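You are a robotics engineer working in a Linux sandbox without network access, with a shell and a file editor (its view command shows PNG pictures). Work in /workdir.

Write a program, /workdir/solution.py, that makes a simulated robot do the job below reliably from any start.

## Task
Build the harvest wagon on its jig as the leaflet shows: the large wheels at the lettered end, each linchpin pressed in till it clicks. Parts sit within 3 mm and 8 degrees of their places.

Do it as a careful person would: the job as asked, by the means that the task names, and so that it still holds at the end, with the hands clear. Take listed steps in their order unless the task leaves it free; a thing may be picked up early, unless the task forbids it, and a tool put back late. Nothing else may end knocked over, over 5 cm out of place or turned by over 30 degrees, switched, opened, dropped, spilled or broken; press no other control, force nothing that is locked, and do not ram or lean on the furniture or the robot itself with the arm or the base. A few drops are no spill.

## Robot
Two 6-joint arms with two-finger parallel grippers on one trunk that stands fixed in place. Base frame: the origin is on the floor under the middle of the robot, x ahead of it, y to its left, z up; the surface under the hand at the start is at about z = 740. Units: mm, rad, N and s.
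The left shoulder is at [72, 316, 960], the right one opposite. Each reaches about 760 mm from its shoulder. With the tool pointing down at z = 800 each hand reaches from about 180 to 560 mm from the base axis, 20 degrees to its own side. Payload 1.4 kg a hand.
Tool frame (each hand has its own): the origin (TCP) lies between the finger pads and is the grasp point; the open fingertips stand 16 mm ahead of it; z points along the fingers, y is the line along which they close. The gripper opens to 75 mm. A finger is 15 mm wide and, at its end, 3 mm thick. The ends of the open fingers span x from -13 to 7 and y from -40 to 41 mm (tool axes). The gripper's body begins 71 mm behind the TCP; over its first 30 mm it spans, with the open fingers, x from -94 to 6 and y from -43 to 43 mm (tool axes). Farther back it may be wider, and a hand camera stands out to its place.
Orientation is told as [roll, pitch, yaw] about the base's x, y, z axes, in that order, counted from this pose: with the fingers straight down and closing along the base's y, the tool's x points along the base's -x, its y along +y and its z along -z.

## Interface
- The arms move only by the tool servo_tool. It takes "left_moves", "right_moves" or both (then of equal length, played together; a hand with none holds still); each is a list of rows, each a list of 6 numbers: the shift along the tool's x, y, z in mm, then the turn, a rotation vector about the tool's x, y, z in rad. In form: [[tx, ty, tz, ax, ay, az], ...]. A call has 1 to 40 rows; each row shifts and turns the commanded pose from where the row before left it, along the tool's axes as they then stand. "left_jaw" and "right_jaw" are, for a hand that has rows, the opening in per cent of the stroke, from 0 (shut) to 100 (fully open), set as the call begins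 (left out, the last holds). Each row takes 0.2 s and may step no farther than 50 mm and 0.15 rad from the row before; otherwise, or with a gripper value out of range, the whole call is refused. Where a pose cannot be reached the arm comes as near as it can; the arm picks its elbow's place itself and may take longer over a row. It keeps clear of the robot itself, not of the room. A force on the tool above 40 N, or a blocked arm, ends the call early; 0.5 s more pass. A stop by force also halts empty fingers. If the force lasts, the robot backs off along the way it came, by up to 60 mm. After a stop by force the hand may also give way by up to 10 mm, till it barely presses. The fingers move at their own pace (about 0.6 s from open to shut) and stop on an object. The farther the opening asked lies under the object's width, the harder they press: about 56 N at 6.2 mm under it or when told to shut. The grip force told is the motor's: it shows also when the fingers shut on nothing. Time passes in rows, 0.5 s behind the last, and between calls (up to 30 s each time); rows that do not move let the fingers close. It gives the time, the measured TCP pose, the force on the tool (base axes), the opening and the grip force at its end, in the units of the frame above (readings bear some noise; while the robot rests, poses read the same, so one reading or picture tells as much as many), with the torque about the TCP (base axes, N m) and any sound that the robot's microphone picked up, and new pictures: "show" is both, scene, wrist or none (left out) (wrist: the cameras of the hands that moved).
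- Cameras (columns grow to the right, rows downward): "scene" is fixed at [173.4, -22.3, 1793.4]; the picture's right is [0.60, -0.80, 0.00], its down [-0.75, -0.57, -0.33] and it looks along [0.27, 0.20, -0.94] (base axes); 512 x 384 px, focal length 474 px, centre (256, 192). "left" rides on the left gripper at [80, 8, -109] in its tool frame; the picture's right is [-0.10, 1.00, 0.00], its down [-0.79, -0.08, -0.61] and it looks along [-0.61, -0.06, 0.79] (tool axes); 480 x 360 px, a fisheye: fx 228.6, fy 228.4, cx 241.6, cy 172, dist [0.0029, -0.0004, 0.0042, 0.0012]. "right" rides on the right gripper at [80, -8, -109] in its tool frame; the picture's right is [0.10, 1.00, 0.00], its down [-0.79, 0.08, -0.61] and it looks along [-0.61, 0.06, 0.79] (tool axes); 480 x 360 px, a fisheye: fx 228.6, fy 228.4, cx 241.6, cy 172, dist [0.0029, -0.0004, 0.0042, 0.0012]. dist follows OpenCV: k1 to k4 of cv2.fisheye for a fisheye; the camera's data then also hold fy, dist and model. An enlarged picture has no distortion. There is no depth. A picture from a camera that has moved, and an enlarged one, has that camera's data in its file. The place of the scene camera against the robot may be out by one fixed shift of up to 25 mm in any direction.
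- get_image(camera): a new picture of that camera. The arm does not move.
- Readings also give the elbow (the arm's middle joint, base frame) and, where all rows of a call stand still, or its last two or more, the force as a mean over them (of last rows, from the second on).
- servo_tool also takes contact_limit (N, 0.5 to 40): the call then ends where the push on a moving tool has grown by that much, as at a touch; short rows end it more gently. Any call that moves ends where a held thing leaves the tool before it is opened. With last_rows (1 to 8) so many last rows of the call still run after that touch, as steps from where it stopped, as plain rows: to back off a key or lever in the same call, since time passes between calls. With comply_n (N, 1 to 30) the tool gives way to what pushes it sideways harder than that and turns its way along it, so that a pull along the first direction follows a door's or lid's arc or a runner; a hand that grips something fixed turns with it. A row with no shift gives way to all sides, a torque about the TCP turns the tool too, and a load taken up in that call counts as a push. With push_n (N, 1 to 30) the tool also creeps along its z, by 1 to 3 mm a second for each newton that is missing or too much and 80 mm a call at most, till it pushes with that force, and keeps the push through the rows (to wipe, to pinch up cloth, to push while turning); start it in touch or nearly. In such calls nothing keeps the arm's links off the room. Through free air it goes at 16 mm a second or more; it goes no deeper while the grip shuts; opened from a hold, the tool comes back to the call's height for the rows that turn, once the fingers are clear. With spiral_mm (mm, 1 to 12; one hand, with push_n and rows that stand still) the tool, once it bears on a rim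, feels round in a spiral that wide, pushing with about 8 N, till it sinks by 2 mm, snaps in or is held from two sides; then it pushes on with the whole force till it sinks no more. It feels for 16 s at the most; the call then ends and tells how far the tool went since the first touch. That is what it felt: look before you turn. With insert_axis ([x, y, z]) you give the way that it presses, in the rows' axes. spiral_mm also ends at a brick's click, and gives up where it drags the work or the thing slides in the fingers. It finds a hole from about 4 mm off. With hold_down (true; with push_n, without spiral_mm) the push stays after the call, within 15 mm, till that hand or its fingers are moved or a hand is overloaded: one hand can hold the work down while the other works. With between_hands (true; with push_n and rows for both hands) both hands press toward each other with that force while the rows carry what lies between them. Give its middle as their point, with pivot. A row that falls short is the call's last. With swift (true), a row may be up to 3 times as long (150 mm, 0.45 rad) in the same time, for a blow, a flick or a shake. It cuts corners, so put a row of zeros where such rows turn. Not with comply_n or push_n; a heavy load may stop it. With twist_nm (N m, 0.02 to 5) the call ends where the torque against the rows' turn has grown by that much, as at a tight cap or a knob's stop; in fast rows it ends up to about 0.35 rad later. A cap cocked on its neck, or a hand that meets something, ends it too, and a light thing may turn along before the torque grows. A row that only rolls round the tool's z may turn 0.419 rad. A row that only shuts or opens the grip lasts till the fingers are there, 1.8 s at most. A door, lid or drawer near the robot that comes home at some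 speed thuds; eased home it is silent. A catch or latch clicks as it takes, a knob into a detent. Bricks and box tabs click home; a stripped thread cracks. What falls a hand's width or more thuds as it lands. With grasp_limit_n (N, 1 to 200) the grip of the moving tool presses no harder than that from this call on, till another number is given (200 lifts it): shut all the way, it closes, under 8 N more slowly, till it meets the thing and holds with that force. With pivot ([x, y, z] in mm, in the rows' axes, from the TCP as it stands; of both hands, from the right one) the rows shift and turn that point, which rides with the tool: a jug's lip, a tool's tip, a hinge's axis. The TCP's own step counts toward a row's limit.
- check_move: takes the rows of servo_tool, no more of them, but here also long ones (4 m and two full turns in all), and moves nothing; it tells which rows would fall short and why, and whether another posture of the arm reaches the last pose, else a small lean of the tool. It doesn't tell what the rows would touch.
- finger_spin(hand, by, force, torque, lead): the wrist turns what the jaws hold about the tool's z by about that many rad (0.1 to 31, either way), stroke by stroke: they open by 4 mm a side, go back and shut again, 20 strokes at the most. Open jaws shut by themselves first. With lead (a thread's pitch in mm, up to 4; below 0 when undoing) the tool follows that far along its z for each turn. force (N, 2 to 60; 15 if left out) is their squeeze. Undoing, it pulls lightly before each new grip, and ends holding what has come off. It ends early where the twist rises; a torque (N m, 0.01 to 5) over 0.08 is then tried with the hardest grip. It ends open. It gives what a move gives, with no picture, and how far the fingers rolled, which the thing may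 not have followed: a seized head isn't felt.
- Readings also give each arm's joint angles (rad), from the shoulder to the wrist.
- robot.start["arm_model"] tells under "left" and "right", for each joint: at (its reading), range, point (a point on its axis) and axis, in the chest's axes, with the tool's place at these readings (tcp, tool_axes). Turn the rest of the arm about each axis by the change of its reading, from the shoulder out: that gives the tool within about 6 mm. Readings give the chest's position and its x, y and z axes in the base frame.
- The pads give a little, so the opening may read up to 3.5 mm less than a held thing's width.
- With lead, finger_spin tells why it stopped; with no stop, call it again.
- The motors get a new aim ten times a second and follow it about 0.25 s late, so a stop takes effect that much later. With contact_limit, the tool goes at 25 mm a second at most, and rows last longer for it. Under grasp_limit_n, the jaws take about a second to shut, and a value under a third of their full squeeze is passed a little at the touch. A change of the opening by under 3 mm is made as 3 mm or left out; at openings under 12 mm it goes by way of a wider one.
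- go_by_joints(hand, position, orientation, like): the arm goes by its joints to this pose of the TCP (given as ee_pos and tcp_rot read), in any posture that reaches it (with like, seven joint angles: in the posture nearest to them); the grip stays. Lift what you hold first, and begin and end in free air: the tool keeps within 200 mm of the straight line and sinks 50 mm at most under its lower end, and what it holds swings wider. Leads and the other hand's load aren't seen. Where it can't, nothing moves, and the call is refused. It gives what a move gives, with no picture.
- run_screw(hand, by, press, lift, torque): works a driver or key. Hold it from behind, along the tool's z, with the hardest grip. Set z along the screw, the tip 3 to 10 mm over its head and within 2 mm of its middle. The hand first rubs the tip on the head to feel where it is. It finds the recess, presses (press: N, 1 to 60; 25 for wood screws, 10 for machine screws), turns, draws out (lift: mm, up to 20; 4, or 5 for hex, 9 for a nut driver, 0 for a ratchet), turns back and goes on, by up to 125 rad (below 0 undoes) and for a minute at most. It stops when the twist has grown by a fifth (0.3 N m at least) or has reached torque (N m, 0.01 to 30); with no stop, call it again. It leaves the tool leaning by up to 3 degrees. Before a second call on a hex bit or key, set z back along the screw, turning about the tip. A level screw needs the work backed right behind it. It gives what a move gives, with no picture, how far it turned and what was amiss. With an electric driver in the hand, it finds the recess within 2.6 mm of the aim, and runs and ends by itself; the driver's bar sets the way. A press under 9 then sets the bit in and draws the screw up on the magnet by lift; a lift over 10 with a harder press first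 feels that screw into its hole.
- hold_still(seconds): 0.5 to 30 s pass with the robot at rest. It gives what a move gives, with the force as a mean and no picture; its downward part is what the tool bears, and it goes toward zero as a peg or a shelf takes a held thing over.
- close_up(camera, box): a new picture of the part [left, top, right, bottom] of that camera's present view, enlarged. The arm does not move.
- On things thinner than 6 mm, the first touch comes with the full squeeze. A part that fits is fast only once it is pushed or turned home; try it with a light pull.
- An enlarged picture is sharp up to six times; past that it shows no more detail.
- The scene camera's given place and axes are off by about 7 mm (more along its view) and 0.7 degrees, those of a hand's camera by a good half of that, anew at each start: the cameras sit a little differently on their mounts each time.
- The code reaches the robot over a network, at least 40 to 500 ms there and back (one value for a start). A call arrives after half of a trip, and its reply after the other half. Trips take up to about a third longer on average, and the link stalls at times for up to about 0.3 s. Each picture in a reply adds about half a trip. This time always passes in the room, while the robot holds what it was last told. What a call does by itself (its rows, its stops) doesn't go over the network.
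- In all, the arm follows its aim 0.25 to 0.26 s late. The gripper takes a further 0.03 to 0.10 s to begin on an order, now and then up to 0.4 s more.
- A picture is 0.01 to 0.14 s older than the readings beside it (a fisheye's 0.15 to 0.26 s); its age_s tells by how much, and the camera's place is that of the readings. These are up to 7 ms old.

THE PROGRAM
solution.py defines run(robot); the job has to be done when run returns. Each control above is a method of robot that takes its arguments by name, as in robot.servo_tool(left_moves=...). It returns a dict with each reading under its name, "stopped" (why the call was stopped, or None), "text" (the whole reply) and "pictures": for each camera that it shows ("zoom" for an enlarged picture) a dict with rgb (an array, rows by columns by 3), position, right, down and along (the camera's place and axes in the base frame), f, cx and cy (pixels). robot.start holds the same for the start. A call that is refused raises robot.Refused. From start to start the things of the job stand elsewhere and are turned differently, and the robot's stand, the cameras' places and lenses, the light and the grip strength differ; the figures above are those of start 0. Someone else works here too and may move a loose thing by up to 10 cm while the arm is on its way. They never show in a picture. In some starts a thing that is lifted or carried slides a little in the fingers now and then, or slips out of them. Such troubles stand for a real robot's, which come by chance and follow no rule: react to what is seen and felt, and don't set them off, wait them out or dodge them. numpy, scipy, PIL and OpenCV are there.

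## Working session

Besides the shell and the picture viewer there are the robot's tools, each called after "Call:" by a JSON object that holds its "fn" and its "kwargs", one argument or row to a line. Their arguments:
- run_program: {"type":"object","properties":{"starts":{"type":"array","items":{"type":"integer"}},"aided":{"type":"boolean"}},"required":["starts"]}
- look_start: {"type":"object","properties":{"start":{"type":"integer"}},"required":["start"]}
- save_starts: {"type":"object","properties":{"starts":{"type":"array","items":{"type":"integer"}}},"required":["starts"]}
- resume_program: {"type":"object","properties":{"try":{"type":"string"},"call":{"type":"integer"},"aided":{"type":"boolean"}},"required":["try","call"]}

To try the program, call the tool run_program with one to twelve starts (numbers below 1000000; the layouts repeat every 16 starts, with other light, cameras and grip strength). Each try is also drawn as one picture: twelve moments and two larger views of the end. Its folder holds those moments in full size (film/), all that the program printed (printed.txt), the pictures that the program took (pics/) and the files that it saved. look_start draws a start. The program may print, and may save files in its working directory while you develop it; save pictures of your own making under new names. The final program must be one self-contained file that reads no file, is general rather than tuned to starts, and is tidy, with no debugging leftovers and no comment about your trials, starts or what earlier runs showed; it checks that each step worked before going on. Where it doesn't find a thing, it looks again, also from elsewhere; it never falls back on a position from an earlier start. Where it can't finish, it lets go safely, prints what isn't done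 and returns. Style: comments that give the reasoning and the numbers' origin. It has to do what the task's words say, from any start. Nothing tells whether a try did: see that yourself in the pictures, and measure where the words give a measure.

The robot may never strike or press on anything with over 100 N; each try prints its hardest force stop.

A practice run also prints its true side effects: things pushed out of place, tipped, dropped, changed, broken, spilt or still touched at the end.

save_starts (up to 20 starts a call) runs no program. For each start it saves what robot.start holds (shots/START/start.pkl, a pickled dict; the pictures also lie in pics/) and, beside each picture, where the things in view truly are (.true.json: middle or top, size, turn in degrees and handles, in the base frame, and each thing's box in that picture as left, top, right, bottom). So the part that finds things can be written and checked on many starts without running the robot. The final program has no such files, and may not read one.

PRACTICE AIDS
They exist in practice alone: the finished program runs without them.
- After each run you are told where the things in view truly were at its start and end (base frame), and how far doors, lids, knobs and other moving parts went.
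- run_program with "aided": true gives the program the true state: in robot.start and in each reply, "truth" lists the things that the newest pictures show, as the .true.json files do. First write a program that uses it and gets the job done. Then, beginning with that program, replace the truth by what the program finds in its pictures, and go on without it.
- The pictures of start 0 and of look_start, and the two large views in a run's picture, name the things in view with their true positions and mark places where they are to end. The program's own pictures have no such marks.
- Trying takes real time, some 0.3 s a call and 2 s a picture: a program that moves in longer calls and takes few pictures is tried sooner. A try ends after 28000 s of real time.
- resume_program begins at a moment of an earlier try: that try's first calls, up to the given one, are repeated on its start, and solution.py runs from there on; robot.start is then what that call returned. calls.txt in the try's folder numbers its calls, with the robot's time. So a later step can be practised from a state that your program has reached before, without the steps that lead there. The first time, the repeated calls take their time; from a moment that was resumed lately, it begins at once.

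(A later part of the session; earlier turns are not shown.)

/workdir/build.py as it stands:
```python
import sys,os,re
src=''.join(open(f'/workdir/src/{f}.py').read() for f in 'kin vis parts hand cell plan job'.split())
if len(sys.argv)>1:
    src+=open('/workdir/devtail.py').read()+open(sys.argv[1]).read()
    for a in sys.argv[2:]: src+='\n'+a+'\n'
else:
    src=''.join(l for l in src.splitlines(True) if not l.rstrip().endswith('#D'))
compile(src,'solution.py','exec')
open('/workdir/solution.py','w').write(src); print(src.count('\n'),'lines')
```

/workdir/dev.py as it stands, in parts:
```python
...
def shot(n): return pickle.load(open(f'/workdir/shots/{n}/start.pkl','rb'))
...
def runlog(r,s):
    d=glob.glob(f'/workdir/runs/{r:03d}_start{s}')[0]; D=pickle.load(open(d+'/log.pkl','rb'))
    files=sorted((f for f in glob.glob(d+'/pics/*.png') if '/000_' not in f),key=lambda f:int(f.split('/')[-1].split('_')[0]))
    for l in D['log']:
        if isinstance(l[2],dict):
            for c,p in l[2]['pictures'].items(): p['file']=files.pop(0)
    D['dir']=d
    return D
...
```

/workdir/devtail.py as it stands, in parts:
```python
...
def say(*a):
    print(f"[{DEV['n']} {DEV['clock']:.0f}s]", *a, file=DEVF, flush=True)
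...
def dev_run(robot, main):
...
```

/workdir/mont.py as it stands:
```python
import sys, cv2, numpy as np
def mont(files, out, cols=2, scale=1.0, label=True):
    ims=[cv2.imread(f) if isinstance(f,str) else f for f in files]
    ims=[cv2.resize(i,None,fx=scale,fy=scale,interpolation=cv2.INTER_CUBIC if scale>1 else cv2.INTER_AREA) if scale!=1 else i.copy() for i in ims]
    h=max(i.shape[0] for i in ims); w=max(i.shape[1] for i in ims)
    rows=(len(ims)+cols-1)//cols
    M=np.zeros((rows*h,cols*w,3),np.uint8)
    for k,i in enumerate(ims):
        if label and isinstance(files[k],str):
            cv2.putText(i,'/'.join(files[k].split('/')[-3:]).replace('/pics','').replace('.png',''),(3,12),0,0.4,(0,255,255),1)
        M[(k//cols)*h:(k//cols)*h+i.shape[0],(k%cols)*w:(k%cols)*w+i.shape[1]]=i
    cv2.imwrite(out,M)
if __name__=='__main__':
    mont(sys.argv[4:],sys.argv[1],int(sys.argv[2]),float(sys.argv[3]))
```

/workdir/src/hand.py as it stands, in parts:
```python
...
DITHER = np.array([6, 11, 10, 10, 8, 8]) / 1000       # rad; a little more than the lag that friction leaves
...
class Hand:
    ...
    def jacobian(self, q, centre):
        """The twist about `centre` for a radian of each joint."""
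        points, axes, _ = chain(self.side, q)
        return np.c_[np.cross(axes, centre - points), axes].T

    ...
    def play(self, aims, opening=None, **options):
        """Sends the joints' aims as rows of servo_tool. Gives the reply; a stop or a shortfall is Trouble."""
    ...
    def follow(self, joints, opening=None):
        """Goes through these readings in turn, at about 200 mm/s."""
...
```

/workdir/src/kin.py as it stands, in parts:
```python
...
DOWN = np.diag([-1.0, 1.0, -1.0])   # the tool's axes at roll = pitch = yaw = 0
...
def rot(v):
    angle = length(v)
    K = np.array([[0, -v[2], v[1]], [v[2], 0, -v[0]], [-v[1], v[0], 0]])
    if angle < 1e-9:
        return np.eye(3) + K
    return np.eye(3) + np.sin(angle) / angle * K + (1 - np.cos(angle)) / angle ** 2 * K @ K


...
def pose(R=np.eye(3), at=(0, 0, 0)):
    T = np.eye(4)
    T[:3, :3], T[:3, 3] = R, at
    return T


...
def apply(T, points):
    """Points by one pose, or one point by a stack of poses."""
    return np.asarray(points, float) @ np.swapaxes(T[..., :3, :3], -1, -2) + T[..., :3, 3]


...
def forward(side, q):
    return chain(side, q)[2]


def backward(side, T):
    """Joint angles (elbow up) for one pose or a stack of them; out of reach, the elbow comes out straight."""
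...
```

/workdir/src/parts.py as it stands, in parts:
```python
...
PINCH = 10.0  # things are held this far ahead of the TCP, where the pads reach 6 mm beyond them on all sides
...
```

```bash
cd /workdir; for s in 0 9; do sed -n '/missing/,$p' runs/013_start$s/dev.txt | cut -c1-200 | grep -v '^  File\|^    '; done
```

```text
[66 93s] missing []
[66 93s] ===== rear left wheel
[66 93s] pick large wheel [479.75 406.56 775.47] left lean 7.0 [0. 0. 0.] 55.8
[70 108s]   fit LARGE look_at pics [70] agree 0.97 n 352/380 move [-3.47  0.39 -0.91] [ 0.17 -0.17 -1.37] sd [0.09 0.11 0.28]
[74 117s]   fit LARGE look_at pics [74] agree 0.97 n 425/460 move [-0.07  0.19 -0.02] [-0.08  0.07  0.12] sd [0.07 0.08 0.16]
[77 126s]    at [-0.59 -1.3  -1.02  0.   -0.01 -0.  ]
[78 127s]    opening 54.8 55.8
[80 129s]   fit LARGE check_grip pics [80] agree 0.99 n 395/421 move [-0.21 -0.59 -0.81] [-0.16 -0.08 -0.06] sd [0.09 0.12 0.2 ]
[80 129s]    grip [ 0.63  0.09 10.81] [0.13 0.13 0.04]
[80 129s] insert rear left wheel left lean 0.0 q [0.09 0.54 1.95 0.6  1.59 1.64]
[84 134s]   fit WAGON look_in pics [83, 84] agree 0.96 n 426/448 move [-3.25 -0.15  0.2 ] [ 0.18  0.27 -0.19] sd [0.05 0.1  0.2 ]
[84 134s]   fit LARGE check_grip pics [84] agree 0.99 n 291/307 move [ 0.03  0.04 -0.1 ] [-0.07 -0.17 -0.  ] sd [0.05 0.17 0.25]
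[84 134s]    grip [ 0.58  0.06 10.91] [0.3  0.2  0.04]
[89 143s]   fit WAGON look_in pics [88, 89] agree 0.99 n 428/433 move [0.03 0.45 0.19] [-0.17 -0.01  0.09] sd [0.06 0.18 0.31]
[89 143s]   fit LARGE check_grip pics [89] agree 0.99 n 247/262 move [-0.02 -0.    0.03] [-0.06 -0.05 -0.06] sd [0.06 0.18 0.27]
[89 143s]    grip [ 0.59  0.08 10.87] [0.34 0.26 0.1 ]
[89 143s]    miss [ 0.61 -0.   -1.59] short 44.56 tilt [ 0.24 -0.14  0.14] force [ 1.3 -0.1 -0.6]
[94 152s]   fit WAGON look_in pics [93, 94] agree 0.99 n 434/440 move [ 0.08 -0.02 -0.09] [ 0.   -0.07 -0.02] sd [0.05 0.11 0.18]
[94 152s]   fit LARGE check_grip pics [94] agree 0.99 n 255/268 move [-0.01 -0.01  0.  ] [ 0.04 -0.14  0.02] sd [0.06 0.17 0.26]
[94 152s]    grip [ 0.59  0.09 10.87] [0.49 0.22 0.08]
[94 152s]    miss [ 2.38 -0.    1.47] short 42.46 tilt [-0.17 -0.38  0.2 ] force [ 2.3  0.1 -1.3]
[99 161s]   fit WAGON look_in pics [98, 99] agree 0.98 n 422/431 move [-0.21 -1.62 -0.22] [ 0.05  0.25 -0.23] sd [0.08 0.27 0.46]
[99 161s]   fit LARGE check_grip pics [99] agree 0.99 n 252/268 move [-0.    0.    0.01] [-0.02 -0.13 -0.01] sd [0.06 0.18 0.27]
[99 161s]    grip [ 0.59  0.09 10.87] [0.61 0.24 0.09]
[99 161s]    miss [ 0.17 -0.   -1.63] short 43.44 tilt [ 0.03 -0.09 -0.09] force [-5.9  0.2  0.9]
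[104 170s]   fit WAGON look_in pics [103, 104] agree 0.98 n 425/435 move [0.14 0.21 0.03] [-0.08 -0.16  0.12] sd [0.06 0.19 0.32]
[104 170s]   fit LARGE check_grip pics [104] agree 0.99 n 253/269 move [ 0.02 -0.02  0.04] [-0.   -0.06  0.  ] sd [0.06 0.18 0.27]
[104 170s]    grip [ 0.61  0.08 10.83] [0.67 0.25 0.08]
[104 170s]    miss [ 0.14 -0.   -1.1 ] short 41.55 tilt [-0.01  0.02 -0.38] force [-2.6  0.6  0.1]
[110 183s]   fit WAGON look_in pics [109, 110] agree 0.98 n 407/418 move [ 0.66 -1.21 -0.16] [-0.25 -0.21 -0.11] sd [0.06 0.12 0.2 ]
[110 183s]   fit LARGE check_grip pics [110] agree 0.99 n 262/277 move [-0.01  0.02 -0.  ] [-0.14 -0.13  0.03] sd [0.05 0.17 0.26]
[110 183s]    grip [ 0.59  0.08 10.83] [0.79 0.39 0.05]
[110 183s]    miss [ 0.12 -0.    0.1 ] short 34.56 tilt [0.43 0.02 0.38] force [0.3 1.2 0.5]
[111 191s]    miss [ 1.57 -0.    0.72] short 1.89 tilt [0.32 0.04 0.27] force [-0.3  1.2  0.7]
[112 192s]    miss [ 1.68 -0.    1.63] short -2.38 tilt [-0.48  0.21 -0.09] force [ 6.3  2.3 -0.9]
[113 193s]    miss [ 1.57 -0.    1.88] short -4.08 tilt [-0.71  0.21 -0.31] force [-1.   8.8 -0.5]
[116 196s]   fit WAGON look_in pics [115, 116] agree 0.94 n 351/373 move [1.36 0.06 0.56] [0.09 0.24 0.06] sd [0.18 0.14 0.18]
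[116 196s]   fit LARGE check_grip pics [116] agree 0.99 n 135/137 move [-0.03  0.22  0.22] [ 0.3  -0.12  0.09] sd [0.22 1.46 1.08]
[116 196s]    grip [ 0.37  0.12 10.62] [ 0.91  0.09 -0.04]
[116 196s]    miss [ 0.3  -0.    0.82] short -0.66 tilt [ 0.13 -0.04 -0.01] force [ 0.1  1.5 -0.2]
[119 201s]   fit LARGE look_at pics [119] agree 0.97 n 221/229 move [-0.29  0.84 -0.37] [ 0.47 -0.06  0.04] sd [0.12 0.68 0.71]
[119 201s]    miss [-0.06  0.    0.36] short 0.08 tilt [ 0.61 -0.04  0.15] force [ 0.3 -0.6 -2.2]
[119 201s] ===== rear right wheel
[119 201s] pick large wheel [421.17  33.47 775.22] left lean 7.0 [0. 0. 0.] 55.8
[122 213s]   fit LARGE look_at pics [122] agree 0.98 n 372/386 move [ 0.17 -0.84  0.86] [-0.35 -0.65  0.01] sd [0.04 0.12 0.25]
[126 222s]   fit LARGE look_at pics [126] agree 0.97 n 436/470 move [0.32 0.95 0.07] [-0.07 -0.56  0.17] sd [0.03 0.09 0.14]
[129 230s]    at [-1.07  0.61 -0.88  0.   -0.01 -0.  ]
[130 232s]    opening 54.8 55.8
[132 233s]   fit LARGE check_grip pics [132] agree 0.99 n 415/440 move [ 0.23  0.05 -0.82] [ 0.07 -0.25  0.15] sd [0.04 0.13 0.2 ]
[132 233s]    grip [ 0.06  0.11 10.84] [-0.25  0.1  -0.13]
[132 233s] insert rear right wheel left lean 7.0 q [ 0.63  0.66  1.74  0.58  1.66 -0.97]
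[136 238s]   fit WAGON look_in pics [135, 136] agree 0.97 n 428/441 move [ 1.99 -2.27  1.52] [-0.32  0.15  0.01] sd [0.07 0.2  0.41]
[136 238s]   fit LARGE check_grip pics [136] agree 0.89 n 256/303 move [-0.03 -0.15 -0.41] [ 0.24 -0.24  0.03] sd [0.05 0.16 0.25]
[136 238s]    grip [-0.09  0.03 11.25] [-0.49  0.34 -0.13]
[141 247s]   fit WAGON look_in pics [140, 141] agree 0.95 n 408/430 move [-0.7  -1.5  -0.31] [-0.13  0.   -0.11] sd [0.07 0.11 0.18]
[141 247s]   fit LARGE check_grip pics [141] agree 0.98 n 256/275 move [0.02 0.11 0.29] [-0.1  -0.24 -0.01] sd [0.05 0.18 0.26]
[141 247s]    grip [ 0.02  0.08 10.97] [-0.73  0.24 -0.13]
[141 247s]    miss [ 1.24 -0.    0.07] short 43.71 tilt [0.07 0.07 0.34] force [ 1.  -0.9 -1.4]
[146 256s]   fit WAGON look_in pics [145, 146] agree 0.97 n 407/420 move [ 0.47  2.55 -0.25] [-0.02  0.08 -0.1 ] sd [0.07 0.17 0.31]
[146 256s]   fit LARGE check_grip pics [146] agree 0.98 n 260/279 move [0.   0.   0.02] [ 0.   -0.13  0.01] sd [0.05 0.18 0.26]
[146 256s]    grip [ 0.02  0.08 10.94] [-0.86  0.25 -0.14]
[146 256s]    miss [ 0.08 -0.    0.29] short 45.02 tilt [-0.04 -0.35  0.05] force [-1.6  0.6 -0.2]
[149 261s]   fit WAGON look_in pics [148, 149] agree 0.92 n 373/405 move [-0.84 -0.34 -0.2 ] [-0.   -0.06 -0.22] sd [0.08 0.11 0.2 ]
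[149 261s]   fit LARGE check_grip pics [149] agree 1.00 n 276/287 move [ 0.01 -0.08 -0.06] [-0.   -0.15 -0.01] sd [0.05 0.16 0.24]
[149 261s]    grip [-0.06  0.08 11.  ] [-1.01  0.24 -0.14]
[149 261s]    miss [-0.38  0.    0.73] short 31.93 tilt [ 0.16 -0.19  0.14] force [-1.  1.  0.]
[150 269s]    miss [ 0.29 -0.    0.42] short 1.0 tilt [ 0.06 -0.08  0.03] force [-0.4 -0.5  0.5]
[151 270s]    miss [-1.4  0.   1.2] short -3.73 tilt [1.26 0.25 0.39] force [ 2.1 -2.8 -0.4]
[152 271s]    miss [-1.9   0.    1.24] short -5.37 tilt [1.61 0.3  0.66] force [ 3.  -9.8 -1.9]
[155 274s]   fit WAGON look_in pics [154, 155] agree 0.96 n 304/317 move [-0.84  0.42  0.78] [-0.19  0.19 -0.05] sd [0.16 0.19 0.28]
[155 274s]   fit LARGE check_grip pics [155] agree 0.96 n 134/140 move [-0.04 -0.08  0.35] [-0.49 -0.03 -0.  ] sd [0.24 1.44 1.12]
[155 274s]    grip [-0.14  0.08 10.65] [-1.04 -0.24 -0.2 ]
[155 274s]    miss [-0.22  0.    1.14] short -0.55 tilt [ 0.7  -0.38  0.56] force [-2.1  1.7 -0.6]
[158 278s]   fit LARGE look_at pics [158] agree 0.96 n 218/228 move [-0.42 -2.52 -0.97] [-0.9   0.03 -0.74] sd [0.08 0.54 0.56]
[158 278s]    miss [ 0.37 -0.    0.18] short 0.99 tilt [-0.21 -0.34 -0.18] force [-0.4  1.5 -1.4]
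[158 278s] ===== rear left linchpin
[158 278s] pick linchpin [447.53 301.9  745.45] left lean 30.0 [0.  0.  7.5] 11
[161 290s]   fit PIN look_at pics [161] agree 0.64 n 83/136 move [-4.38 -0.77  0.51] [-0.03 -0.03  0.7 ] sd [0.09 0.14 1.37]
[165 300s]   fit PIN look_at pics [165] agree 0.53 n 82/158 move [-0.25  1.34 -0.53] [-0.26  0.08 -0.27] sd [0.11 0.08 1.07]
[165 300s] Traceback (most recent call last):
<run_path>.Trouble: the linchpin is not where it was

[165 300s] real 225 cpu 20 pictures 82
[66 101s] missing []
[66 101s] ===== rear left wheel
[66 101s] pick large wheel [477.76 234.83 774.61] left lean 1.0 [0. 0. 0.] 55.8
[70 119s]   fit LARGE look_at pics [70] agree 0.96 n 325/356 move [-2.38  0.52  0.69] [-0.94  0.54 -0.35] sd [0.05 0.13 0.3 ]
[74 128s]   fit LARGE look_at pics [74] agree 0.93 n 411/467 move [-0.7  -0.11  0.08] [-0.02  0.18  0.07] sd [0.04 0.09 0.17]
[77 137s]    at [-0.45  0.03  0.44  0.    0.    0.  ]
[78 139s]    opening 54.3 55.8
[80 140s]   fit LARGE check_grip pics [80] agree 0.95 n 391/433 move [0.2  0.64 0.63] [-0.05 -0.01  0.09] sd [0.06 0.15 0.23]
[80 140s]    grip [0.66 0.12 9.37] [-0.01 -0.05 -0.09]
[80 140s] insert rear left wheel left lean 15.0 q [0.33 0.86 1.42 1.1  1.53 1.85]
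[84 151s]   fit WAGON look_in pics [83, 84] agree 0.95 n 420/444 move [-3.93 -0.64  1.22] [-0.14  0.19 -0.18] sd [0.06 0.12 0.24]
[84 151s]   fit LARGE check_grip pics [84] agree 0.98 n 249/268 move [ 0.01  0.01 -0.01] [-0.01  0.05 -0.02] sd [0.09 0.2  0.32]
[84 151s]    grip [0.65 0.11 9.37] [-0.06 -0.04 -0.06]
[89 160s]   fit WAGON look_in pics [88, 89] agree 0.97 n 479/494 move [ 0.06  0.07 -0.02] [-0.05  0.04 -0.07] sd [0.05 0.1  0.16]
[89 160s]   fit LARGE check_grip pics [89] agree 0.99 n 215/233 move [-0.01  0.03 -0.04] [-0.01  0.02 -0.01] sd [0.1  0.21 0.35]
[89 160s]    grip [0.62 0.11 9.42] [-0.08 -0.03 -0.05]
[89 160s]    miss [2.89 0.01 1.57] short 46.01 tilt [-0.03 -0.4   0.01] force [ 3.1  0.3 -0.9]
[94 170s]   fit WAGON look_in pics [93, 94] agree 0.97 n 487/502 move [0.61 1.23 0.07] [ 0.01 -0.    0.16] sd [0.05 0.1  0.15]
[94 170s]   fit LARGE check_grip pics [94] agree 0.97 n 216/230 move [-0.01  0.02 -0.01] [0.   0.05 0.  ] sd [0.1  0.21 0.33]
[94 170s]    grip [0.6  0.11 9.43] [-0.13 -0.03 -0.06]
[94 170s]    miss [-1.47 -0.   -1.34] short 41.95 tilt [-0.13  0.46 -0.12] force [ 5.7 -2.2 -0.7]
[99 179s]   fit WAGON look_in pics [98, 99] agree 0.97 n 485/499 move [-0.56 -0.87 -0.28] [ 0.05  0.04 -0.11] sd [0.05 0.11 0.17]
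[99 179s]   fit LARGE check_grip pics [99] agree 0.97 n 224/244 move [-0.01 -0.   -0.04] [-0.02 -0.01 -0.03] sd [0.1  0.21 0.33]
[99 179s]    grip [0.6  0.11 9.47] [-0.13 -0.02 -0.03]
[99 179s]    miss [0.54 0.   1.15] short 43.64 tilt [-0.1   0.02  0.18] force [-1.3  0.3 -1.3]
[104 188s]   fit WAGON look_in pics [103, 104] agree 0.98 n 471/479 move [ 0.03 -0.05  0.01] [-0.01  0.    0.1 ] sd [0.05 0.1  0.15]
[104 188s]   fit LARGE check_grip pics [104] agree 0.98 n 219/236 move [-0.01  0.04 -0.05] [-0.06  0.03  0.03] sd [0.09 0.2  0.32]
[104 188s]    grip [0.56 0.11 9.53] [-0.16  0.05 -0.04]
[104 188s]    miss [-1.88 -0.01 -1.76] short 42.65 tilt [ 0.09  0.21 -0.17] force [-0.6  0.2 -0.7]
[110 201s]   fit WAGON look_in pics [109, 110] agree 0.97 n 448/465 move [-0.29 -1.47  0.11] [-0.05 -0.11  0.17] sd [0.05 0.11 0.17]
[110 201s]   fit LARGE check_grip pics [110] agree 0.96 n 232/254 move [ 0.01 -0.03  0.05] [ 0.01  0.06 -0.02] sd [0.09 0.2  0.31]
[110 201s]    grip [0.59 0.11 9.48] [-0.22  0.03 -0.02]
[110 201s]    miss [0.31 0.   0.36] short 36.16 tilt [0.1  0.04 0.19] force [1.9 0.6 0.7]
[111 210s]    miss [1.2  0.   0.49] short 1.37 tilt [-0.02 -0.17  0.34] force [ 1.  -0.6  0. ]
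[112 211s]    miss [1.52 0.   1.22] short -2.01 tilt [-0.82 -0.26  0.16] force [-6.1  4.3  0.7]
[113 212s]    miss [2.61 0.01 1.31] short -4.02 tilt [-1.23 -0.71 -0.13] force [-1.7  8.7 -0.7]
[116 215s]   fit WAGON look_in pics [115, 116] agree 0.90 n 333/367 move [ 0.94 -0.35 -0.53] [0.05 0.11 0.2 ] sd [0.14 0.11 0.15]
[116 215s]   fit LARGE check_grip pics [116] agree 0.99 n 135/137 move [ 0.11 -0.05  0.42] [ 0.52 -0.02  0.04] sd [0.33 1.47 1.09]
[116 215s]    grip [0.64 0.11 9.04] [-0.2  -0.46 -0.19]
[116 215s]    miss [0.32 0.   1.03] short -0.96 tilt [-0.13 -0.57 -0.12] force [-8.   3.4  0.8]
[119 219s]   fit LARGE look_at pics [119] agree 0.90 n 208/230 move [-0.36  1.83  0.42] [0.75 0.11 0.1 ] sd [0.23 0.69 0.71]
[119 219s]    miss [1.23 0.   1.46] short 0.45 tilt [ 0.38 -0.73  0.03] force [-2.9  0.6 -3. ]
[119 219s] ===== rear right wheel
[119 219s] pick large wheel [400.15 -67.08 774.97] left lean 15.0 [0. 0. 0.] 55.8
[122 231s]   fit LARGE look_at pics [122] agree 0.96 n 350/379 move [ 0.5  -0.08  1.5 ] [-0.51 -0.14 -0.33] sd [0.05 0.13 0.26]
[126 240s]   fit LARGE look_at pics [126] agree 0.93 n 410/459 move [-0.25  0.66  0.14] [ 0.13  0.41 -0.06] sd [0.04 0.1  0.18]
[128 246s]    at [ 0.13  0.22  0.22  0.    0.   -0.  ]
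[129 248s]    opening 54.6 55.8
[131 250s]   fit LARGE check_grip pics [131] agree 0.92 n 376/429 move [ 0.11 -0.2   0.14] [-0.16 -0.11  0.05] sd [0.05 0.15 0.23]
[131 250s]    grip [-0.18  0.16  9.9 ] [-0.13 -0.13 -0.08]
[131 250s] insert rear right wheel left lean 15.0 q [ 0.83  0.86  1.41  0.68  1.8  -0.79]
[135 254s]   fit WAGON look_in pics [134, 135] agree 0.94 n 401/427 move [ 3.07 -0.81  1.15] [-0.32  0.03  0.5 ] sd [0.11 0.2  0.45]
[135 254s]   fit LARGE check_grip pics [135] agree 0.75 n 194/274 move [ 0.04 -0.2  -0.43] [0.19 0.02 0.08] sd [0.08 0.18 0.3 ]
[135 254s]    grip [-0.38  0.09 10.33] [-0.11  0.07 -0.11]
[140 264s]   fit WAGON look_in pics [139, 140] agree 0.99 n 397/403 move [-0.02  0.31  0.17] [ 0.04  0.04 -0.09] sd [0.08 0.17 0.34]
[140 264s]   fit LARGE check_grip pics [140] agree 0.98 n 232/247 move [-0.05  0.15  0.35] [-0.16  0.01  0.01] sd [0.09 0.21 0.32]
[140 264s]    grip [-0.23  0.13  9.98] [-0.1  -0.08 -0.17]
[140 264s]    miss [2.07 0.01 2.84] short 47.22 tilt [-0.42 -0.46  0.08] force [ 0.3 -0.3  0.3]
[145 273s]   fit WAGON look_in pics [144, 145] agree 0.98 n 395/403 move [-1.82  0.34 -0.3 ] [ 0.02  0.02 -0.72] sd [0.07 0.16 0.31]
[145 273s]   fit LARGE check_grip pics [145] agree 0.99 n 233/246 move [-0.03  0.02  0.02] [ 0.09 -0.02  0.01] sd [0.09 0.21 0.33]
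[145 273s]    grip [-0.21  0.11  9.95] [-0.11  0.01 -0.16]
[145 273s]    miss [2.68 0.01 2.47] short 45.41 tilt [-0.25 -0.1   0.48] force [-3.2  5.6  0.6]
[150 282s]   fit WAGON look_in pics [149, 150] agree 0.98 n 403/412 move [0.74 1.15 0.16] [ 0.03 -0.04  0.12] sd [0.08 0.16 0.28]
[150 282s]   fit LARGE check_grip pics [150] agree 0.99 n 230/240 move [0.02 0.01 0.01] [ 0.11  0.04 -0.  ] sd [0.09 0.2  0.32]
[150 282s]    grip [-0.2   0.13  9.94] [-0.07  0.11 -0.13]
[150 282s]    miss [-0.75 -0.   -2.39] short 43.27 tilt [ 0.2   0.07 -0.22] force [-0.3  0.  -0.5]
[155 291s]   fit WAGON look_in pics [154, 155] agree 0.96 n 406/423 move [-0.39 -0.25 -0.25] [-0.03 -0.01 -0.17] sd [0.08 0.17 0.31]
[155 291s]   fit LARGE check_grip pics [155] agree 0.99 n 234/252 move [-0.03 -0.02 -0.01] [ 0.1  -0.01  0.02] sd [0.09 0.21 0.34]
[155 291s]    grip [-0.22  0.1   9.95] [-0.08  0.22 -0.12]
[155 291s]    miss [1.14 0.   3.72] short 41.32 tilt [ 0.11 -0.15  0.49] force [-6.2  9.   0.5]
[161 305s]   fit WAGON look_in pics [160, 161] agree 0.98 n 397/408 move [-0.27  0.52  0.43] [-0.22 -0.07 -0.13] sd [0.06 0.09 0.15]
[161 305s]   fit LARGE check_grip pics [161] agree 0.92 n 233/265 move [-0.39 -0.59  1.33] [ 2.73 -0.13  0.52] sd [0.08 0.19 0.3 ]
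[161 305s]    grip [-0.83  0.07  8.56] [-0.22  2.99  0.09]
[161 305s]    miss [-0.14 -0.    1.03] short 37.54 tilt [ 2.4  -0.4   0.61] force [-0.2 -1.   0. ]
[161 305s] Traceback (most recent call last):
<run_path>.Trouble: the rear right wheel does not go in

[161 305s] real 242 cpu 19 pictures 80
```

```bash
cd /workdir; cat > jl.py <<'E'
"""jl.py RUN START from to : joint aims and lags"""
from dev import *
def series(r,s):
    D=runlog(r,s); st=shot(s) if s<16 else None
    def q_of(rep,side): return backward(side,pose(Rotation.from_euler('xyz',rep[side+'_tcp_rot']).as_matrix()@DOWN,rep[side+'_ee_pos']))
    aim={k:forward(k,q_of(st,k)) for k in ('left','right')}; out=[]
    for i,(n,k,rep) in enumerate(D['log']):
        if n!='servo_tool' or not isinstance(rep,dict): continue
        for side in aim:
            rows=k.get(side+'_moves')
            if not rows: continue
            tr=[]
            for r_ in rows: aim[side]=aim[side]@pose(rot(np.array(r_[3:])),r_[:3]); tr.append(backward(side,aim[side]))
            q=q_of(rep,side); out.append((i+1,side,np.array(tr),q,rep))
            if rep['stopped']: aim[side]=forward(side,q)
    return out
if __name__=='__main__':
    r,s,a,b=map(int,sys.argv[1:5]); last={}
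    np.set_printoptions(precision=1,suppress=True,formatter={'float':lambda v:f'{v:6.1f}'})
    for i,side,tr,q,rep in series(r,s):
        if a<=i<=b and side in last: print(i,side[0],f'{len(tr):2d}','daim',(tr[-1]-last[side][0])*1e3,'dq',(q-last[side][1])*1e3,'lag',(tr[-1]-q)*1e3)
        last[side]=tr[-1],q
E
python3 jl.py 13 9 132 160; python3 jl.py 13 9 81 108; python3 jl.py 13 0 81 108
```

```text
132 l  3 daim [ -83.3   28.2   13.2  -23.6   20.5   62.5] dq [ -82.7    9.4    6.4  -20.0   18.0   59.1] lag [  -3.0    9.2    1.9   -2.4    3.9    2.5]
133 l  9 daim [  -0.0    0.0   -0.0    0.0    0.0   -0.0] dq [  -0.3    7.9    1.8   -0.9    3.5    6.5] lag [  -2.8    1.3    0.2   -1.5    0.4   -4.0]
136 l 12 daim [  -6.1   40.1   18.9  -65.3   -5.5    2.1] dq [  -5.6   39.0   33.9  -76.3   -7.0   -0.3] lag [  -3.3    2.4  -14.8    9.5    1.9   -1.6]
137 l 10 daim [   0.5    5.5  -19.1   14.2    1.8    0.3] dq [   1.6   10.2  -35.7   30.0    3.8    3.1] lag [  -4.5   -2.4    1.9   -6.3   -0.1   -4.3]
138 l 10 daim [  -0.8   -2.7    9.5   -9.8   -1.2   -2.1] dq [  -0.8   -3.6    1.8  -10.2    1.8   -3.4] lag [  -4.6   -1.5    9.6   -5.9   -3.1   -3.1]
141 l 10 daim [  -3.6   -8.0   25.3   -8.8   -1.7   -5.1] dq [  -4.6   -9.0   33.2   -9.7   -3.4   -4.0] lag [  -3.6   -0.5    1.7   -5.0   -1.4   -4.3]
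142 l 10 daim [   0.7    0.8   -4.7    0.4    0.8   -0.8] dq [   1.2    1.4    7.7  -10.9    1.0    1.0] lag [  -4.0   -1.1  -10.8    6.3   -1.6   -6.0]
143 l 10 daim [  -0.2   -0.3  -10.9    9.1   -0.0   -1.6] dq [   1.4    1.3  -26.8   17.2   -3.1   -4.3] lag [  -5.6   -2.7    5.2   -1.8    1.5   -3.4]
146 l 10 daim [   1.0  -12.3   32.9  -18.6   -0.5   -8.4] dq [  -1.3  -12.0   27.6  -11.3    1.4  -10.0] lag [  -3.3   -3.0   10.5   -9.1   -0.4   -1.8]
147 l 10 daim [   1.6   -0.5    6.4   -6.8   -1.0    1.6] dq [   3.2   -2.3   18.0  -12.3   -1.3    5.8] lag [  -4.9   -1.1   -1.0   -3.5   -0.1   -6.0]
148 l 10 daim [  -1.0    1.4   -8.0    3.1    0.0   -3.0] dq [  -0.7    6.4   -9.1   -0.5    1.4   -5.2] lag [  -5.2   -6.2    0.1    0.2   -1.5   -3.8]
151 l 10 daim [  -3.1   -7.0    5.2   -1.0   -1.0    0.6] dq [  -3.8  -12.2   16.9   -7.6   -2.6    0.6] lag [  -4.5   -1.1  -11.7    6.7    0.1   -3.9]
152 l 10 daim [   0.5    3.4   -9.6    5.9    1.1    0.2] dq [   1.7    7.0  -17.3   10.3    2.7   -0.9] lag [  -5.6   -4.7   -3.9    2.4   -1.6   -2.8]
153 l 10 daim [  -0.8   -2.2    4.3   -2.3   -1.1    0.9] dq [  -2.6   -8.6    2.3    4.5    1.0    4.4] lag [  -3.8    1.6   -1.9   -4.4   -3.6   -6.2]
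156 l 10 daim [   1.7    1.6    9.0  -11.6   -3.9   -5.3] dq [   1.8    0.3   10.1  -14.8   -9.2   -7.7] lag [  -3.9    2.9   -3.0   -1.2    1.6   -3.8]
157 l 10 daim [   0.2    1.9   -0.4    1.3    3.8    1.4] dq [   2.5    1.6   13.2  -10.8    6.3    0.3] lag [  -6.3    3.2  -16.5   11.0   -0.9   -2.7]
158 l 10 daim [  -1.9    0.6  -10.9   10.0   -1.2    1.2] dq [  -5.4    3.1  -23.4   17.6   -3.9    1.4] lag [  -2.8    0.7   -4.0    3.4    1.8   -3.0]
159 l 17 daim [ -11.1  -34.2   70.8  -37.0   -0.5  -13.6] dq [  -5.6  -31.8   68.5  -47.1   -1.2   -8.8] lag [  -8.3   -1.6   -1.7   13.5    2.4   -7.8]
81 l 32 daim [ -58.3   93.1  -60.7  221.4  -43.3 3191.2] dq [ -58.8   83.9  -70.6  229.6  -34.8 3187.4] lag [  -1.8    3.4   -1.1    1.9   -5.5    3.0]
82 l  9 daim [   0.0    0.0   -0.0    0.0    0.0    0.0] dq [   0.4    1.4   -0.4    2.3   -5.9    4.2] lag [  -2.2    2.0   -0.6   -0.3    0.4   -1.3]
85 l 12 daim [   2.7   34.2   45.2  -77.1   -2.5   -0.8] dq [   4.6   33.3   52.1  -81.7   -2.3    2.2] lag [  -4.0    2.9   -7.6    4.2    0.1   -4.3]
86 l 10 daim [  -1.0    3.0   -5.2    1.7   -1.6   -2.6] dq [   1.3    4.0   -3.2    1.8   -2.0   -2.2] lag [  -6.4    1.8   -9.6    4.1    0.6   -4.7]
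87 l 10 daim [  -2.1   -0.3   -2.7    0.3    0.0   -0.8] dq [  -6.1   -0.2  -12.6    2.6    1.1   -5.3] lag [  -2.4    1.7    0.3    1.7   -0.5   -0.2]
90 l 10 daim [   9.5    2.5    2.5    0.2   -3.2    8.6] dq [   9.2   -1.0    4.8   -0.3    0.5   11.7] lag [  -2.1    5.3   -2.0    2.3   -4.2   -3.3]
91 l 10 daim [   0.8    2.8   -0.4    0.0   -3.1   -1.8] dq [   1.6    6.2   -2.2    2.2   -5.0   -1.5] lag [  -2.9    1.8   -0.1    0.1   -2.3   -3.6]
92 l 10 daim [  -0.5   -2.2    1.4   -1.7    0.9   -0.6] dq [  -3.9    2.7    0.0    0.9   -1.6   -4.4] lag [   0.5   -3.0    1.3   -2.6    0.2    0.2]
95 l 10 daim [  -0.6   -4.7    1.5   -3.0    2.6    2.4] dq [   4.2   -7.0    6.0   -4.7    1.6    5.7] lag [  -4.3   -0.8   -3.2   -0.9    1.2   -3.1]
96 l 10 daim [  -3.4    0.9   -3.3    0.9    1.2   -2.1] dq [  -3.9    2.9   -6.6   -0.8    3.5   -2.2] lag [  -3.8   -2.8    0.1    0.8   -1.1   -3.0]
97 l 10 daim [  -0.3   -1.4    2.0    1.5   -1.6   -0.3] dq [  -2.1   -3.2    1.5    5.3   -2.6   -0.7] lag [  -2.0   -0.9    0.5   -3.1   -0.2   -2.6]
100 l 10 daim [   4.3    1.6    1.0   -2.4    1.1    1.8] dq [   4.5   -1.6    7.4   -9.5    2.2    2.0] lag [  -2.2    2.2   -5.9    4.0   -1.3   -2.8]
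101 l 10 daim [   0.1    2.8   -5.0    5.1   -0.8   -0.1] dq [   0.6    3.8   -9.4   10.2   -3.2    0.9] lag [  -2.6    1.2   -1.4   -1.2    1.1   -3.8]
102 l 10 daim [  -0.3   -0.3    2.6   -3.1    1.8   -0.8] dq [   0.6    0.2   10.5   -8.0    4.1   -1.4] lag [  -3.5    0.7   -9.2    3.7   -1.2   -3.3]
105 l 10 daim [  -0.3   -1.1   -5.2    2.9   -1.0    2.2] dq [  -1.2   -3.5   -9.9    5.2   -0.4   -0.6] lag [  -2.5    3.2   -4.5    1.4   -1.7   -0.5]
106 l 10 daim [   0.6    1.9    2.7   -1.2   -0.8    2.3] dq [   5.2    4.3   -1.4    2.9   -2.1    4.0] lag [  -7.1    0.8   -0.5   -2.8   -0.3   -2.2]
107 l 10 daim [  -3.5   -1.6    3.7   -3.5    1.0   -0.9] dq [  -4.8   -1.2    7.8   -8.2    2.7   -1.2] lag [  -5.9    0.4   -4.6    1.9   -2.1   -1.9]
108 l 17 daim [  23.9    6.6  -16.3    8.2   -7.3   23.0] dq [  18.0    0.3   -8.0    4.1   -6.7   24.0] lag [   0.1    6.7  -12.9    5.9   -2.7   -2.9]
81 l  8 daim [ 327.1 -181.0  358.5  -70.7   85.6  677.5] dq [ 319.7 -180.6  351.9  -64.0   77.3  667.1] lag [   5.4   -8.9    2.7   -2.8    5.4    9.5]
82 l  9 daim [   0.0   -0.0    0.0    0.0    0.0    0.0] dq [   7.2   -4.6   -1.6   -1.1    8.0   10.7] lag [  -1.8   -4.2    4.3   -1.6   -2.6   -1.2]
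85 l 12 daim [   2.4   52.4   35.5  -80.4    4.8   -0.9] dq [   2.7   46.2   37.0  -76.5    5.3   -1.3] lag [  -2.1    2.0    2.8   -5.5   -3.1   -0.8]
86 l 10 daim [  -0.7   -1.2    6.0   -7.8   -0.8    0.7] dq [   0.4    4.0    6.0  -11.9   -2.2   -1.6] lag [  -3.2   -3.2    2.8   -1.4   -1.7    1.5]
87 l 10 daim [  -1.0   -4.4    1.2    1.8    0.9    2.0] dq [   0.3   -2.6    3.4   -4.8    3.1    9.1] lag [  -4.5   -5.0    0.5    5.2   -3.9   -5.7]
90 l 10 daim [   5.0   -2.4   -1.4    6.3   -3.7    3.5] dq [  -0.6   -7.4    3.8    5.9   -8.1   -4.2] lag [   1.0    0.1   -4.7    5.6    0.5    2.1]
91 l 10 daim [   4.2    3.6   -4.5    1.4    3.2    5.1] dq [   8.2    2.5    1.8    1.5    7.6    9.1] lag [  -3.0    1.1  -11.1    5.5   -4.0   -1.9]
92 l 10 daim [  -2.4    1.6   -6.0    0.2   -2.9   -2.1] dq [  -5.4    2.0  -13.8    1.0   -7.6   -2.4] lag [  -0.0    0.6   -3.2    4.6    0.7   -1.6]
95 l 10 daim [   1.7    1.6    2.9    1.2    2.6   -1.3] dq [   3.6    5.5    4.1    4.2    4.7    0.7] lag [  -1.9   -3.3   -4.4    1.6   -1.4   -3.7]
96 l 10 daim [  -1.1   -3.1    0.1   -2.5   -1.1   -1.7] dq [  -0.8   -7.7   -0.2   -1.2    0.5   -3.0] lag [  -2.3    1.2   -4.2    0.3   -2.9   -2.3]
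97 l 10 daim [  -0.5    3.0    0.2   -1.5   -1.4    0.7] dq [   1.5   12.5   -5.5   -0.0    0.3   -2.3] lag [  -4.4   -8.3    1.6   -1.2   -4.6    0.7]
100 l 10 daim [   3.7   -1.8   -3.2    7.8   -0.1    4.2] dq [   1.3   -9.1   -1.1   10.4   -1.8    5.4] lag [  -2.0   -1.0   -0.6   -3.8   -2.9   -0.5]
101 l 10 daim [   1.6    4.4   -0.8   -2.4    1.1   -0.4] dq [   1.0    5.9   -2.8   -2.2    2.1    3.0] lag [  -1.4   -2.4    1.4   -4.0   -3.9   -3.9]
102 l 10 daim [   0.7   -0.3    1.4   -0.7   -0.6   -2.8] dq [   1.5    2.8    2.4   -6.2   -2.3   -7.5] lag [  -2.2   -5.5    0.4    1.5   -2.3    0.8]
105 l 10 daim [  -1.8   -3.6    1.7    1.5   -0.2    3.9] dq [  -0.1   -1.7   -1.6    3.4   -0.8    6.9] lag [  -3.9   -7.5    3.7   -0.4   -1.7   -2.3]
106 l 10 daim [  -1.4   -2.1    2.5   -0.7    0.7   -1.8] dq [  -2.4   -6.5    8.6   -5.1   -0.2   -2.5] lag [  -2.9   -3.0   -2.3    4.0   -0.8   -1.6]
107 l 10 daim [   0.5    3.2   -4.3    3.4    0.9    0.2] dq [  -3.0   -3.0   -2.1    5.8    1.9   -5.1] lag [   0.6    3.1   -4.6    1.5   -1.9    3.6]
108 l 17 daim [  31.4    4.7   -1.1   -1.8   -1.3   32.7] dq [  31.8    6.2   -3.4   -1.9    4.2   37.7] lag [   0.2    1.6   -2.3    1.6   -7.4   -1.4]
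```

```bash
cd /workdir; cat > e_fr.py <<'E'
def main(job):
    rng=np.random.default_rng(1); h=job.hands[1]; res={}
    S=np.array([1,-1,1,-1,1,1.]); one=np.ones(6)
    def fade(n,amp,sign=one): return [amp*sign*(1-i/n)*(-1)**i for i in range(n+1)]
    strat={'fade8':fade(8,DITHER),'fade16':fade(16,1.5*DITHER),'fade30':fade(30,1.5*DITHER),'fade16alt':fade(16,.015,S),
      'step25':[-.025*S,-.025*S,0*S],'ramp30':[-.03*S,-.03*S,-.02*S,-.01*S,0*S],'slow':[-.03*S]*2+[-.03*S*(1-i/10) for i in range(1,11)],
      'step50':[-.05*S,-.05*S,0*S],'exp':[-.05*S,-.05*S]+[-.05*S*.5**i for i in range(1,5)]+[0*S],
      'fadeslow':[.015*S*(1-i/8)*(-1)**i for i in range(9) for _ in (0,1)]}
    for P in ((395,-298,900),(560,-150,930)):
        q0=backward('right',pose(rot(-Y*(0 if P[0]<400 else .3))@DOWN,P)); h.follow([q0])
        for name,seq in strat.items():
            L=[]
            for k in range(8):
                aim=q0+rng.normal(0,.004,6); h.play([aim+d for d in seq]); L.append(aim-h.q)
            L=np.array(L); C=L@h.jacobian(q0,apply(forward('right',q0),PINCH*Z))[:3].T
            say(f'{name:10s} mean',(L.mean(0)*1e3).round(1),'sd',(L.std(0,ddof=1)*1e3).round(1),'cart sd',C.std(0,ddof=1))
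def run(robot): dev_run(robot,main)
E
sed -i 's/DEV\[.cams.\] = {k: p.camera for k, p in DEV\[.pics.\].items()}/DEV["cams"] = {k: p.camera for k, p in DEV.get("pics", {}).items()}/' devtail.py; python3 build.py e_fr.py
```

```text
1561 lines
```

Call:
{"fn": "run_program", "kwargs": {
  "starts": [0,9]
}}

```text
start 0: the program ran to its end; ended at 514 s after 162 calls; force stops 0; side effects: none; picture: runs/014_start0/film.png
truly, at the start (base frame, mm): large wheel middle [469.0, 406.0, 775.0], turned 160.0 degrees; small wheel middle [572.0, 368.0, 769.0], turned -20.0 degrees; stake side middle [544.0, 442.0, 769.0], turned -110.0 degrees; large wheel middle [410.0, 33.0, 775.0], turned 178.0 degrees; small wheel middle [520.0, 30.0, 769.0], turned -2.0 degrees; stake side middle [466.0, -28.0, 769.0], turned -92.0 degrees; wagon pumpkin middle [507.0, -170.0, 766.0], turned -131.0 degrees; linchpin middle [299.0, 202.0, 757.0], turned -98.0 degrees; linchpin middle [436.0, 300.0, 745.0], turned -118.0 degrees; linchpin middle [351.0, 225.0, 745.0], turned -82.0 degrees; linchpin middle [321.0, 61.0, 745.0], turned 103.0 degrees; brown kit box inner wall middle [430.0, -318.0, 741.0], turned to 0.0 degrees (shut 90.0, open 0.0); brown kit box wall top middle [430.0, -345.0, 741.0], turned to -0.0 degrees (shut 90.0, open 0.0); brown kit box front wall middle [430.0, -373.0, 741.0], turned to -0.0 degrees (shut 90.0, open 0.0); brown kit box right front ear middle [319.0, -371.0, 741.0], turned to -0.0 degrees (shut 90.0, open 0.0); brown kit box left front ear middle [541.0, -371.0, 741.0], turned to -0.0 degrees (shut 90.0, open 0.0)
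truly, at the end (base frame, mm): large wheel middle [469.0, 406.0, 775.0], turned 160.0 degrees; small wheel middle [572.0, 368.0, 769.0], turned -20.0 degrees; stake side middle [544.0, 442.0, 769.0], turned -110.0 degrees; large wheel middle [410.0, 33.0, 775.0], turned 178.0 degrees; small wheel middle [520.0, 30.0, 769.0], turned -2.0 degrees; stake side middle [466.0, -28.0, 769.0], turned -92.0 degrees; wagon pumpkin middle [507.0, -170.0, 766.0], turned -131.0 degrees; linchpin middle [299.0, 202.0, 757.0], turned -98.0 degrees; linchpin middle [436.0, 300.0, 745.0], turned -118.0 degrees; linchpin middle [351.0, 225.0, 745.0], turned -82.0 degrees; linchpin middle [321.0, 61.0, 745.0], turned 103.0 degrees; wheel rack middle [467.0, 1.0, 748.0], turned -92.0 degrees; brown kit box inner wall middle [430.0, -318.0, 741.0], turned to 0.0 degrees (shut 90.0, open 0.0); brown kit box left front ear middle [541.0, -371.0, 741.0], turned to -0.0 degrees (shut 90.0, open 0.0); brown kit box wall top middle [430.0, -345.0, 741.0], turned to -0.0 degrees (shut 90.0, open 0.0); brown kit box front wall middle [430.0, -373.0, 741.0], turned to -0.0 degrees (shut 90.0, open 0.0)
truly, parts that move: brown kit box inner wall turns from 90 (shut) to 0 (open) degrees: 0 at the start, 0 to 0 on the way, 0 at the end; brown kit box wall top turns from 90 (shut) to 0 (open) degrees: -0 at the start, -0 to -0 on the way, -0 at the end; brown kit box front wall turns from 90 (shut) to 0 (open) degrees: -0 at the start, -0 to -0 on the way, -0 at the end; brown kit box right front ear turns from 90 (shut) to 0 (open) degrees: -0 at the start, -0 to -0 on the way, -0 at the end; brown kit box left front ear turns from 90 (shut) to 0 (open) degrees: -0 at the start, -0 to -0 on the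 way, -0 at the end

start 9: the program ran to its end; ended at 519 s after 162 calls; force stops 0; side effects: none; picture: runs/014_start9/film.png
truly, at the start (base frame, mm): large wheel middle [468.0, 234.0, 775.0], turned 173.0 degrees; small wheel middle [577.0, 222.0, 769.0], turned -7.0 degrees; stake side middle [532.0, 287.0, 769.0], turned -97.0 degrees; large wheel middle [389.0, -66.0, 775.0], turned 172.0 degrees; small wheel middle [498.0, -82.0, 769.0], turned -8.0 degrees; stake side middle [438.0, -134.0, 769.0], turned -98.0 degrees; wagon pumpkin middle [610.0, -155.0, 766.0], turned -173.0 degrees; linchpin middle [316.0, 224.0, 745.0], turned 47.0 degrees; linchpin middle [366.0, 261.0, 745.0], turned -129.0 degrees; linchpin middle [261.0, 26.0, 745.0], turned 169.0 degrees; linchpin middle [288.0, -73.0, 745.0], turned -131.0 degrees; brown kit box right front ear middle [319.0, -471.0, 741.0], turned to -0.0 degrees (shut 90.0, open 0.0); brown kit box inner wall middle [430.0, -418.0, 741.0], turned to 0.0 degrees (shut 90.0, open 0.0); brown kit box wall top middle [430.0, -445.0, 741.0], turned to -0.0 degrees (shut 90.0, open 0.0); brown kit box front wall middle [430.0, -473.0, 741.0], turned to -0.0 degrees (shut 90.0, open 0.0); brown kit box right side middle [319.0, -578.0, 741.0], turned to 0.0 degrees (shut 90.0, open 0.0)
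truly, at the end (base frame, mm): large wheel middle [468.0, 234.0, 775.0], turned 173.0 degrees; small wheel middle [577.0, 222.0, 769.0], turned -7.0 degrees; stake side middle [532.0, 287.0, 769.0], turned -97.0 degrees; large wheel middle [389.0, -66.0, 775.0], turned 172.0 degrees; small wheel middle [498.0, -82.0, 769.0], turned -8.0 degrees; stake side middle [438.0, -134.0, 769.0], turned -98.0 degrees; wagon pumpkin middle [610.0, -155.0, 766.0], turned -173.0 degrees; linchpin middle [316.0, 224.0, 745.0], turned 47.0 degrees; linchpin middle [366.0, 261.0, 745.0], turned -129.0 degrees; linchpin middle [261.0, 26.0, 745.0], turned 169.0 degrees; linchpin middle [288.0, -73.0, 745.0], turned -131.0 degrees; wheel rack middle [442.0, -104.0, 748.0], turned -98.0 degrees; wagon bed middle [508.0, 70.0, 805.0], turned -90.0 degrees; wagon leaflet middle [818.0, 7.0, 873.0], turned -91.0 degrees; brown kit box inner wall middle [430.0, -418.0, 741.0], turned to 0.0 degrees (shut 90.0, open 0.0); brown kit box wall top middle [430.0, -445.0, 741.0], turned to -0.0 degrees (shut 90.0, open 0.0)
truly, parts that move: brown kit box right front ear turns from 90 (shut) to 0 (open) degrees: -0 at the start, -0 to -0 on the way, -0 at the end; brown kit box inner wall turns from 90 (shut) to 0 (open) degrees: 0 at the start, 0 to 0 on the way, 0 at the end; brown kit box wall top turns from 90 (shut) to 0 (open) degrees: -0 at the start, -0 to -0 on the way, -0 at the end; brown kit box front wall turns from 90 (shut) to 0 (open) degrees: -0 at the start, -0 to -0 on the way, -0 at the end; brown kit box right side turns from 90 (shut) to 0 (open) degrees: 0 at the start, 0 to 0 on the way, 0 at the end; brown kit box left front ear turns from 90 (shut) to 0 (open) degrees: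 -0 at the start, -0 to -0 on the way, -0 at the end
```

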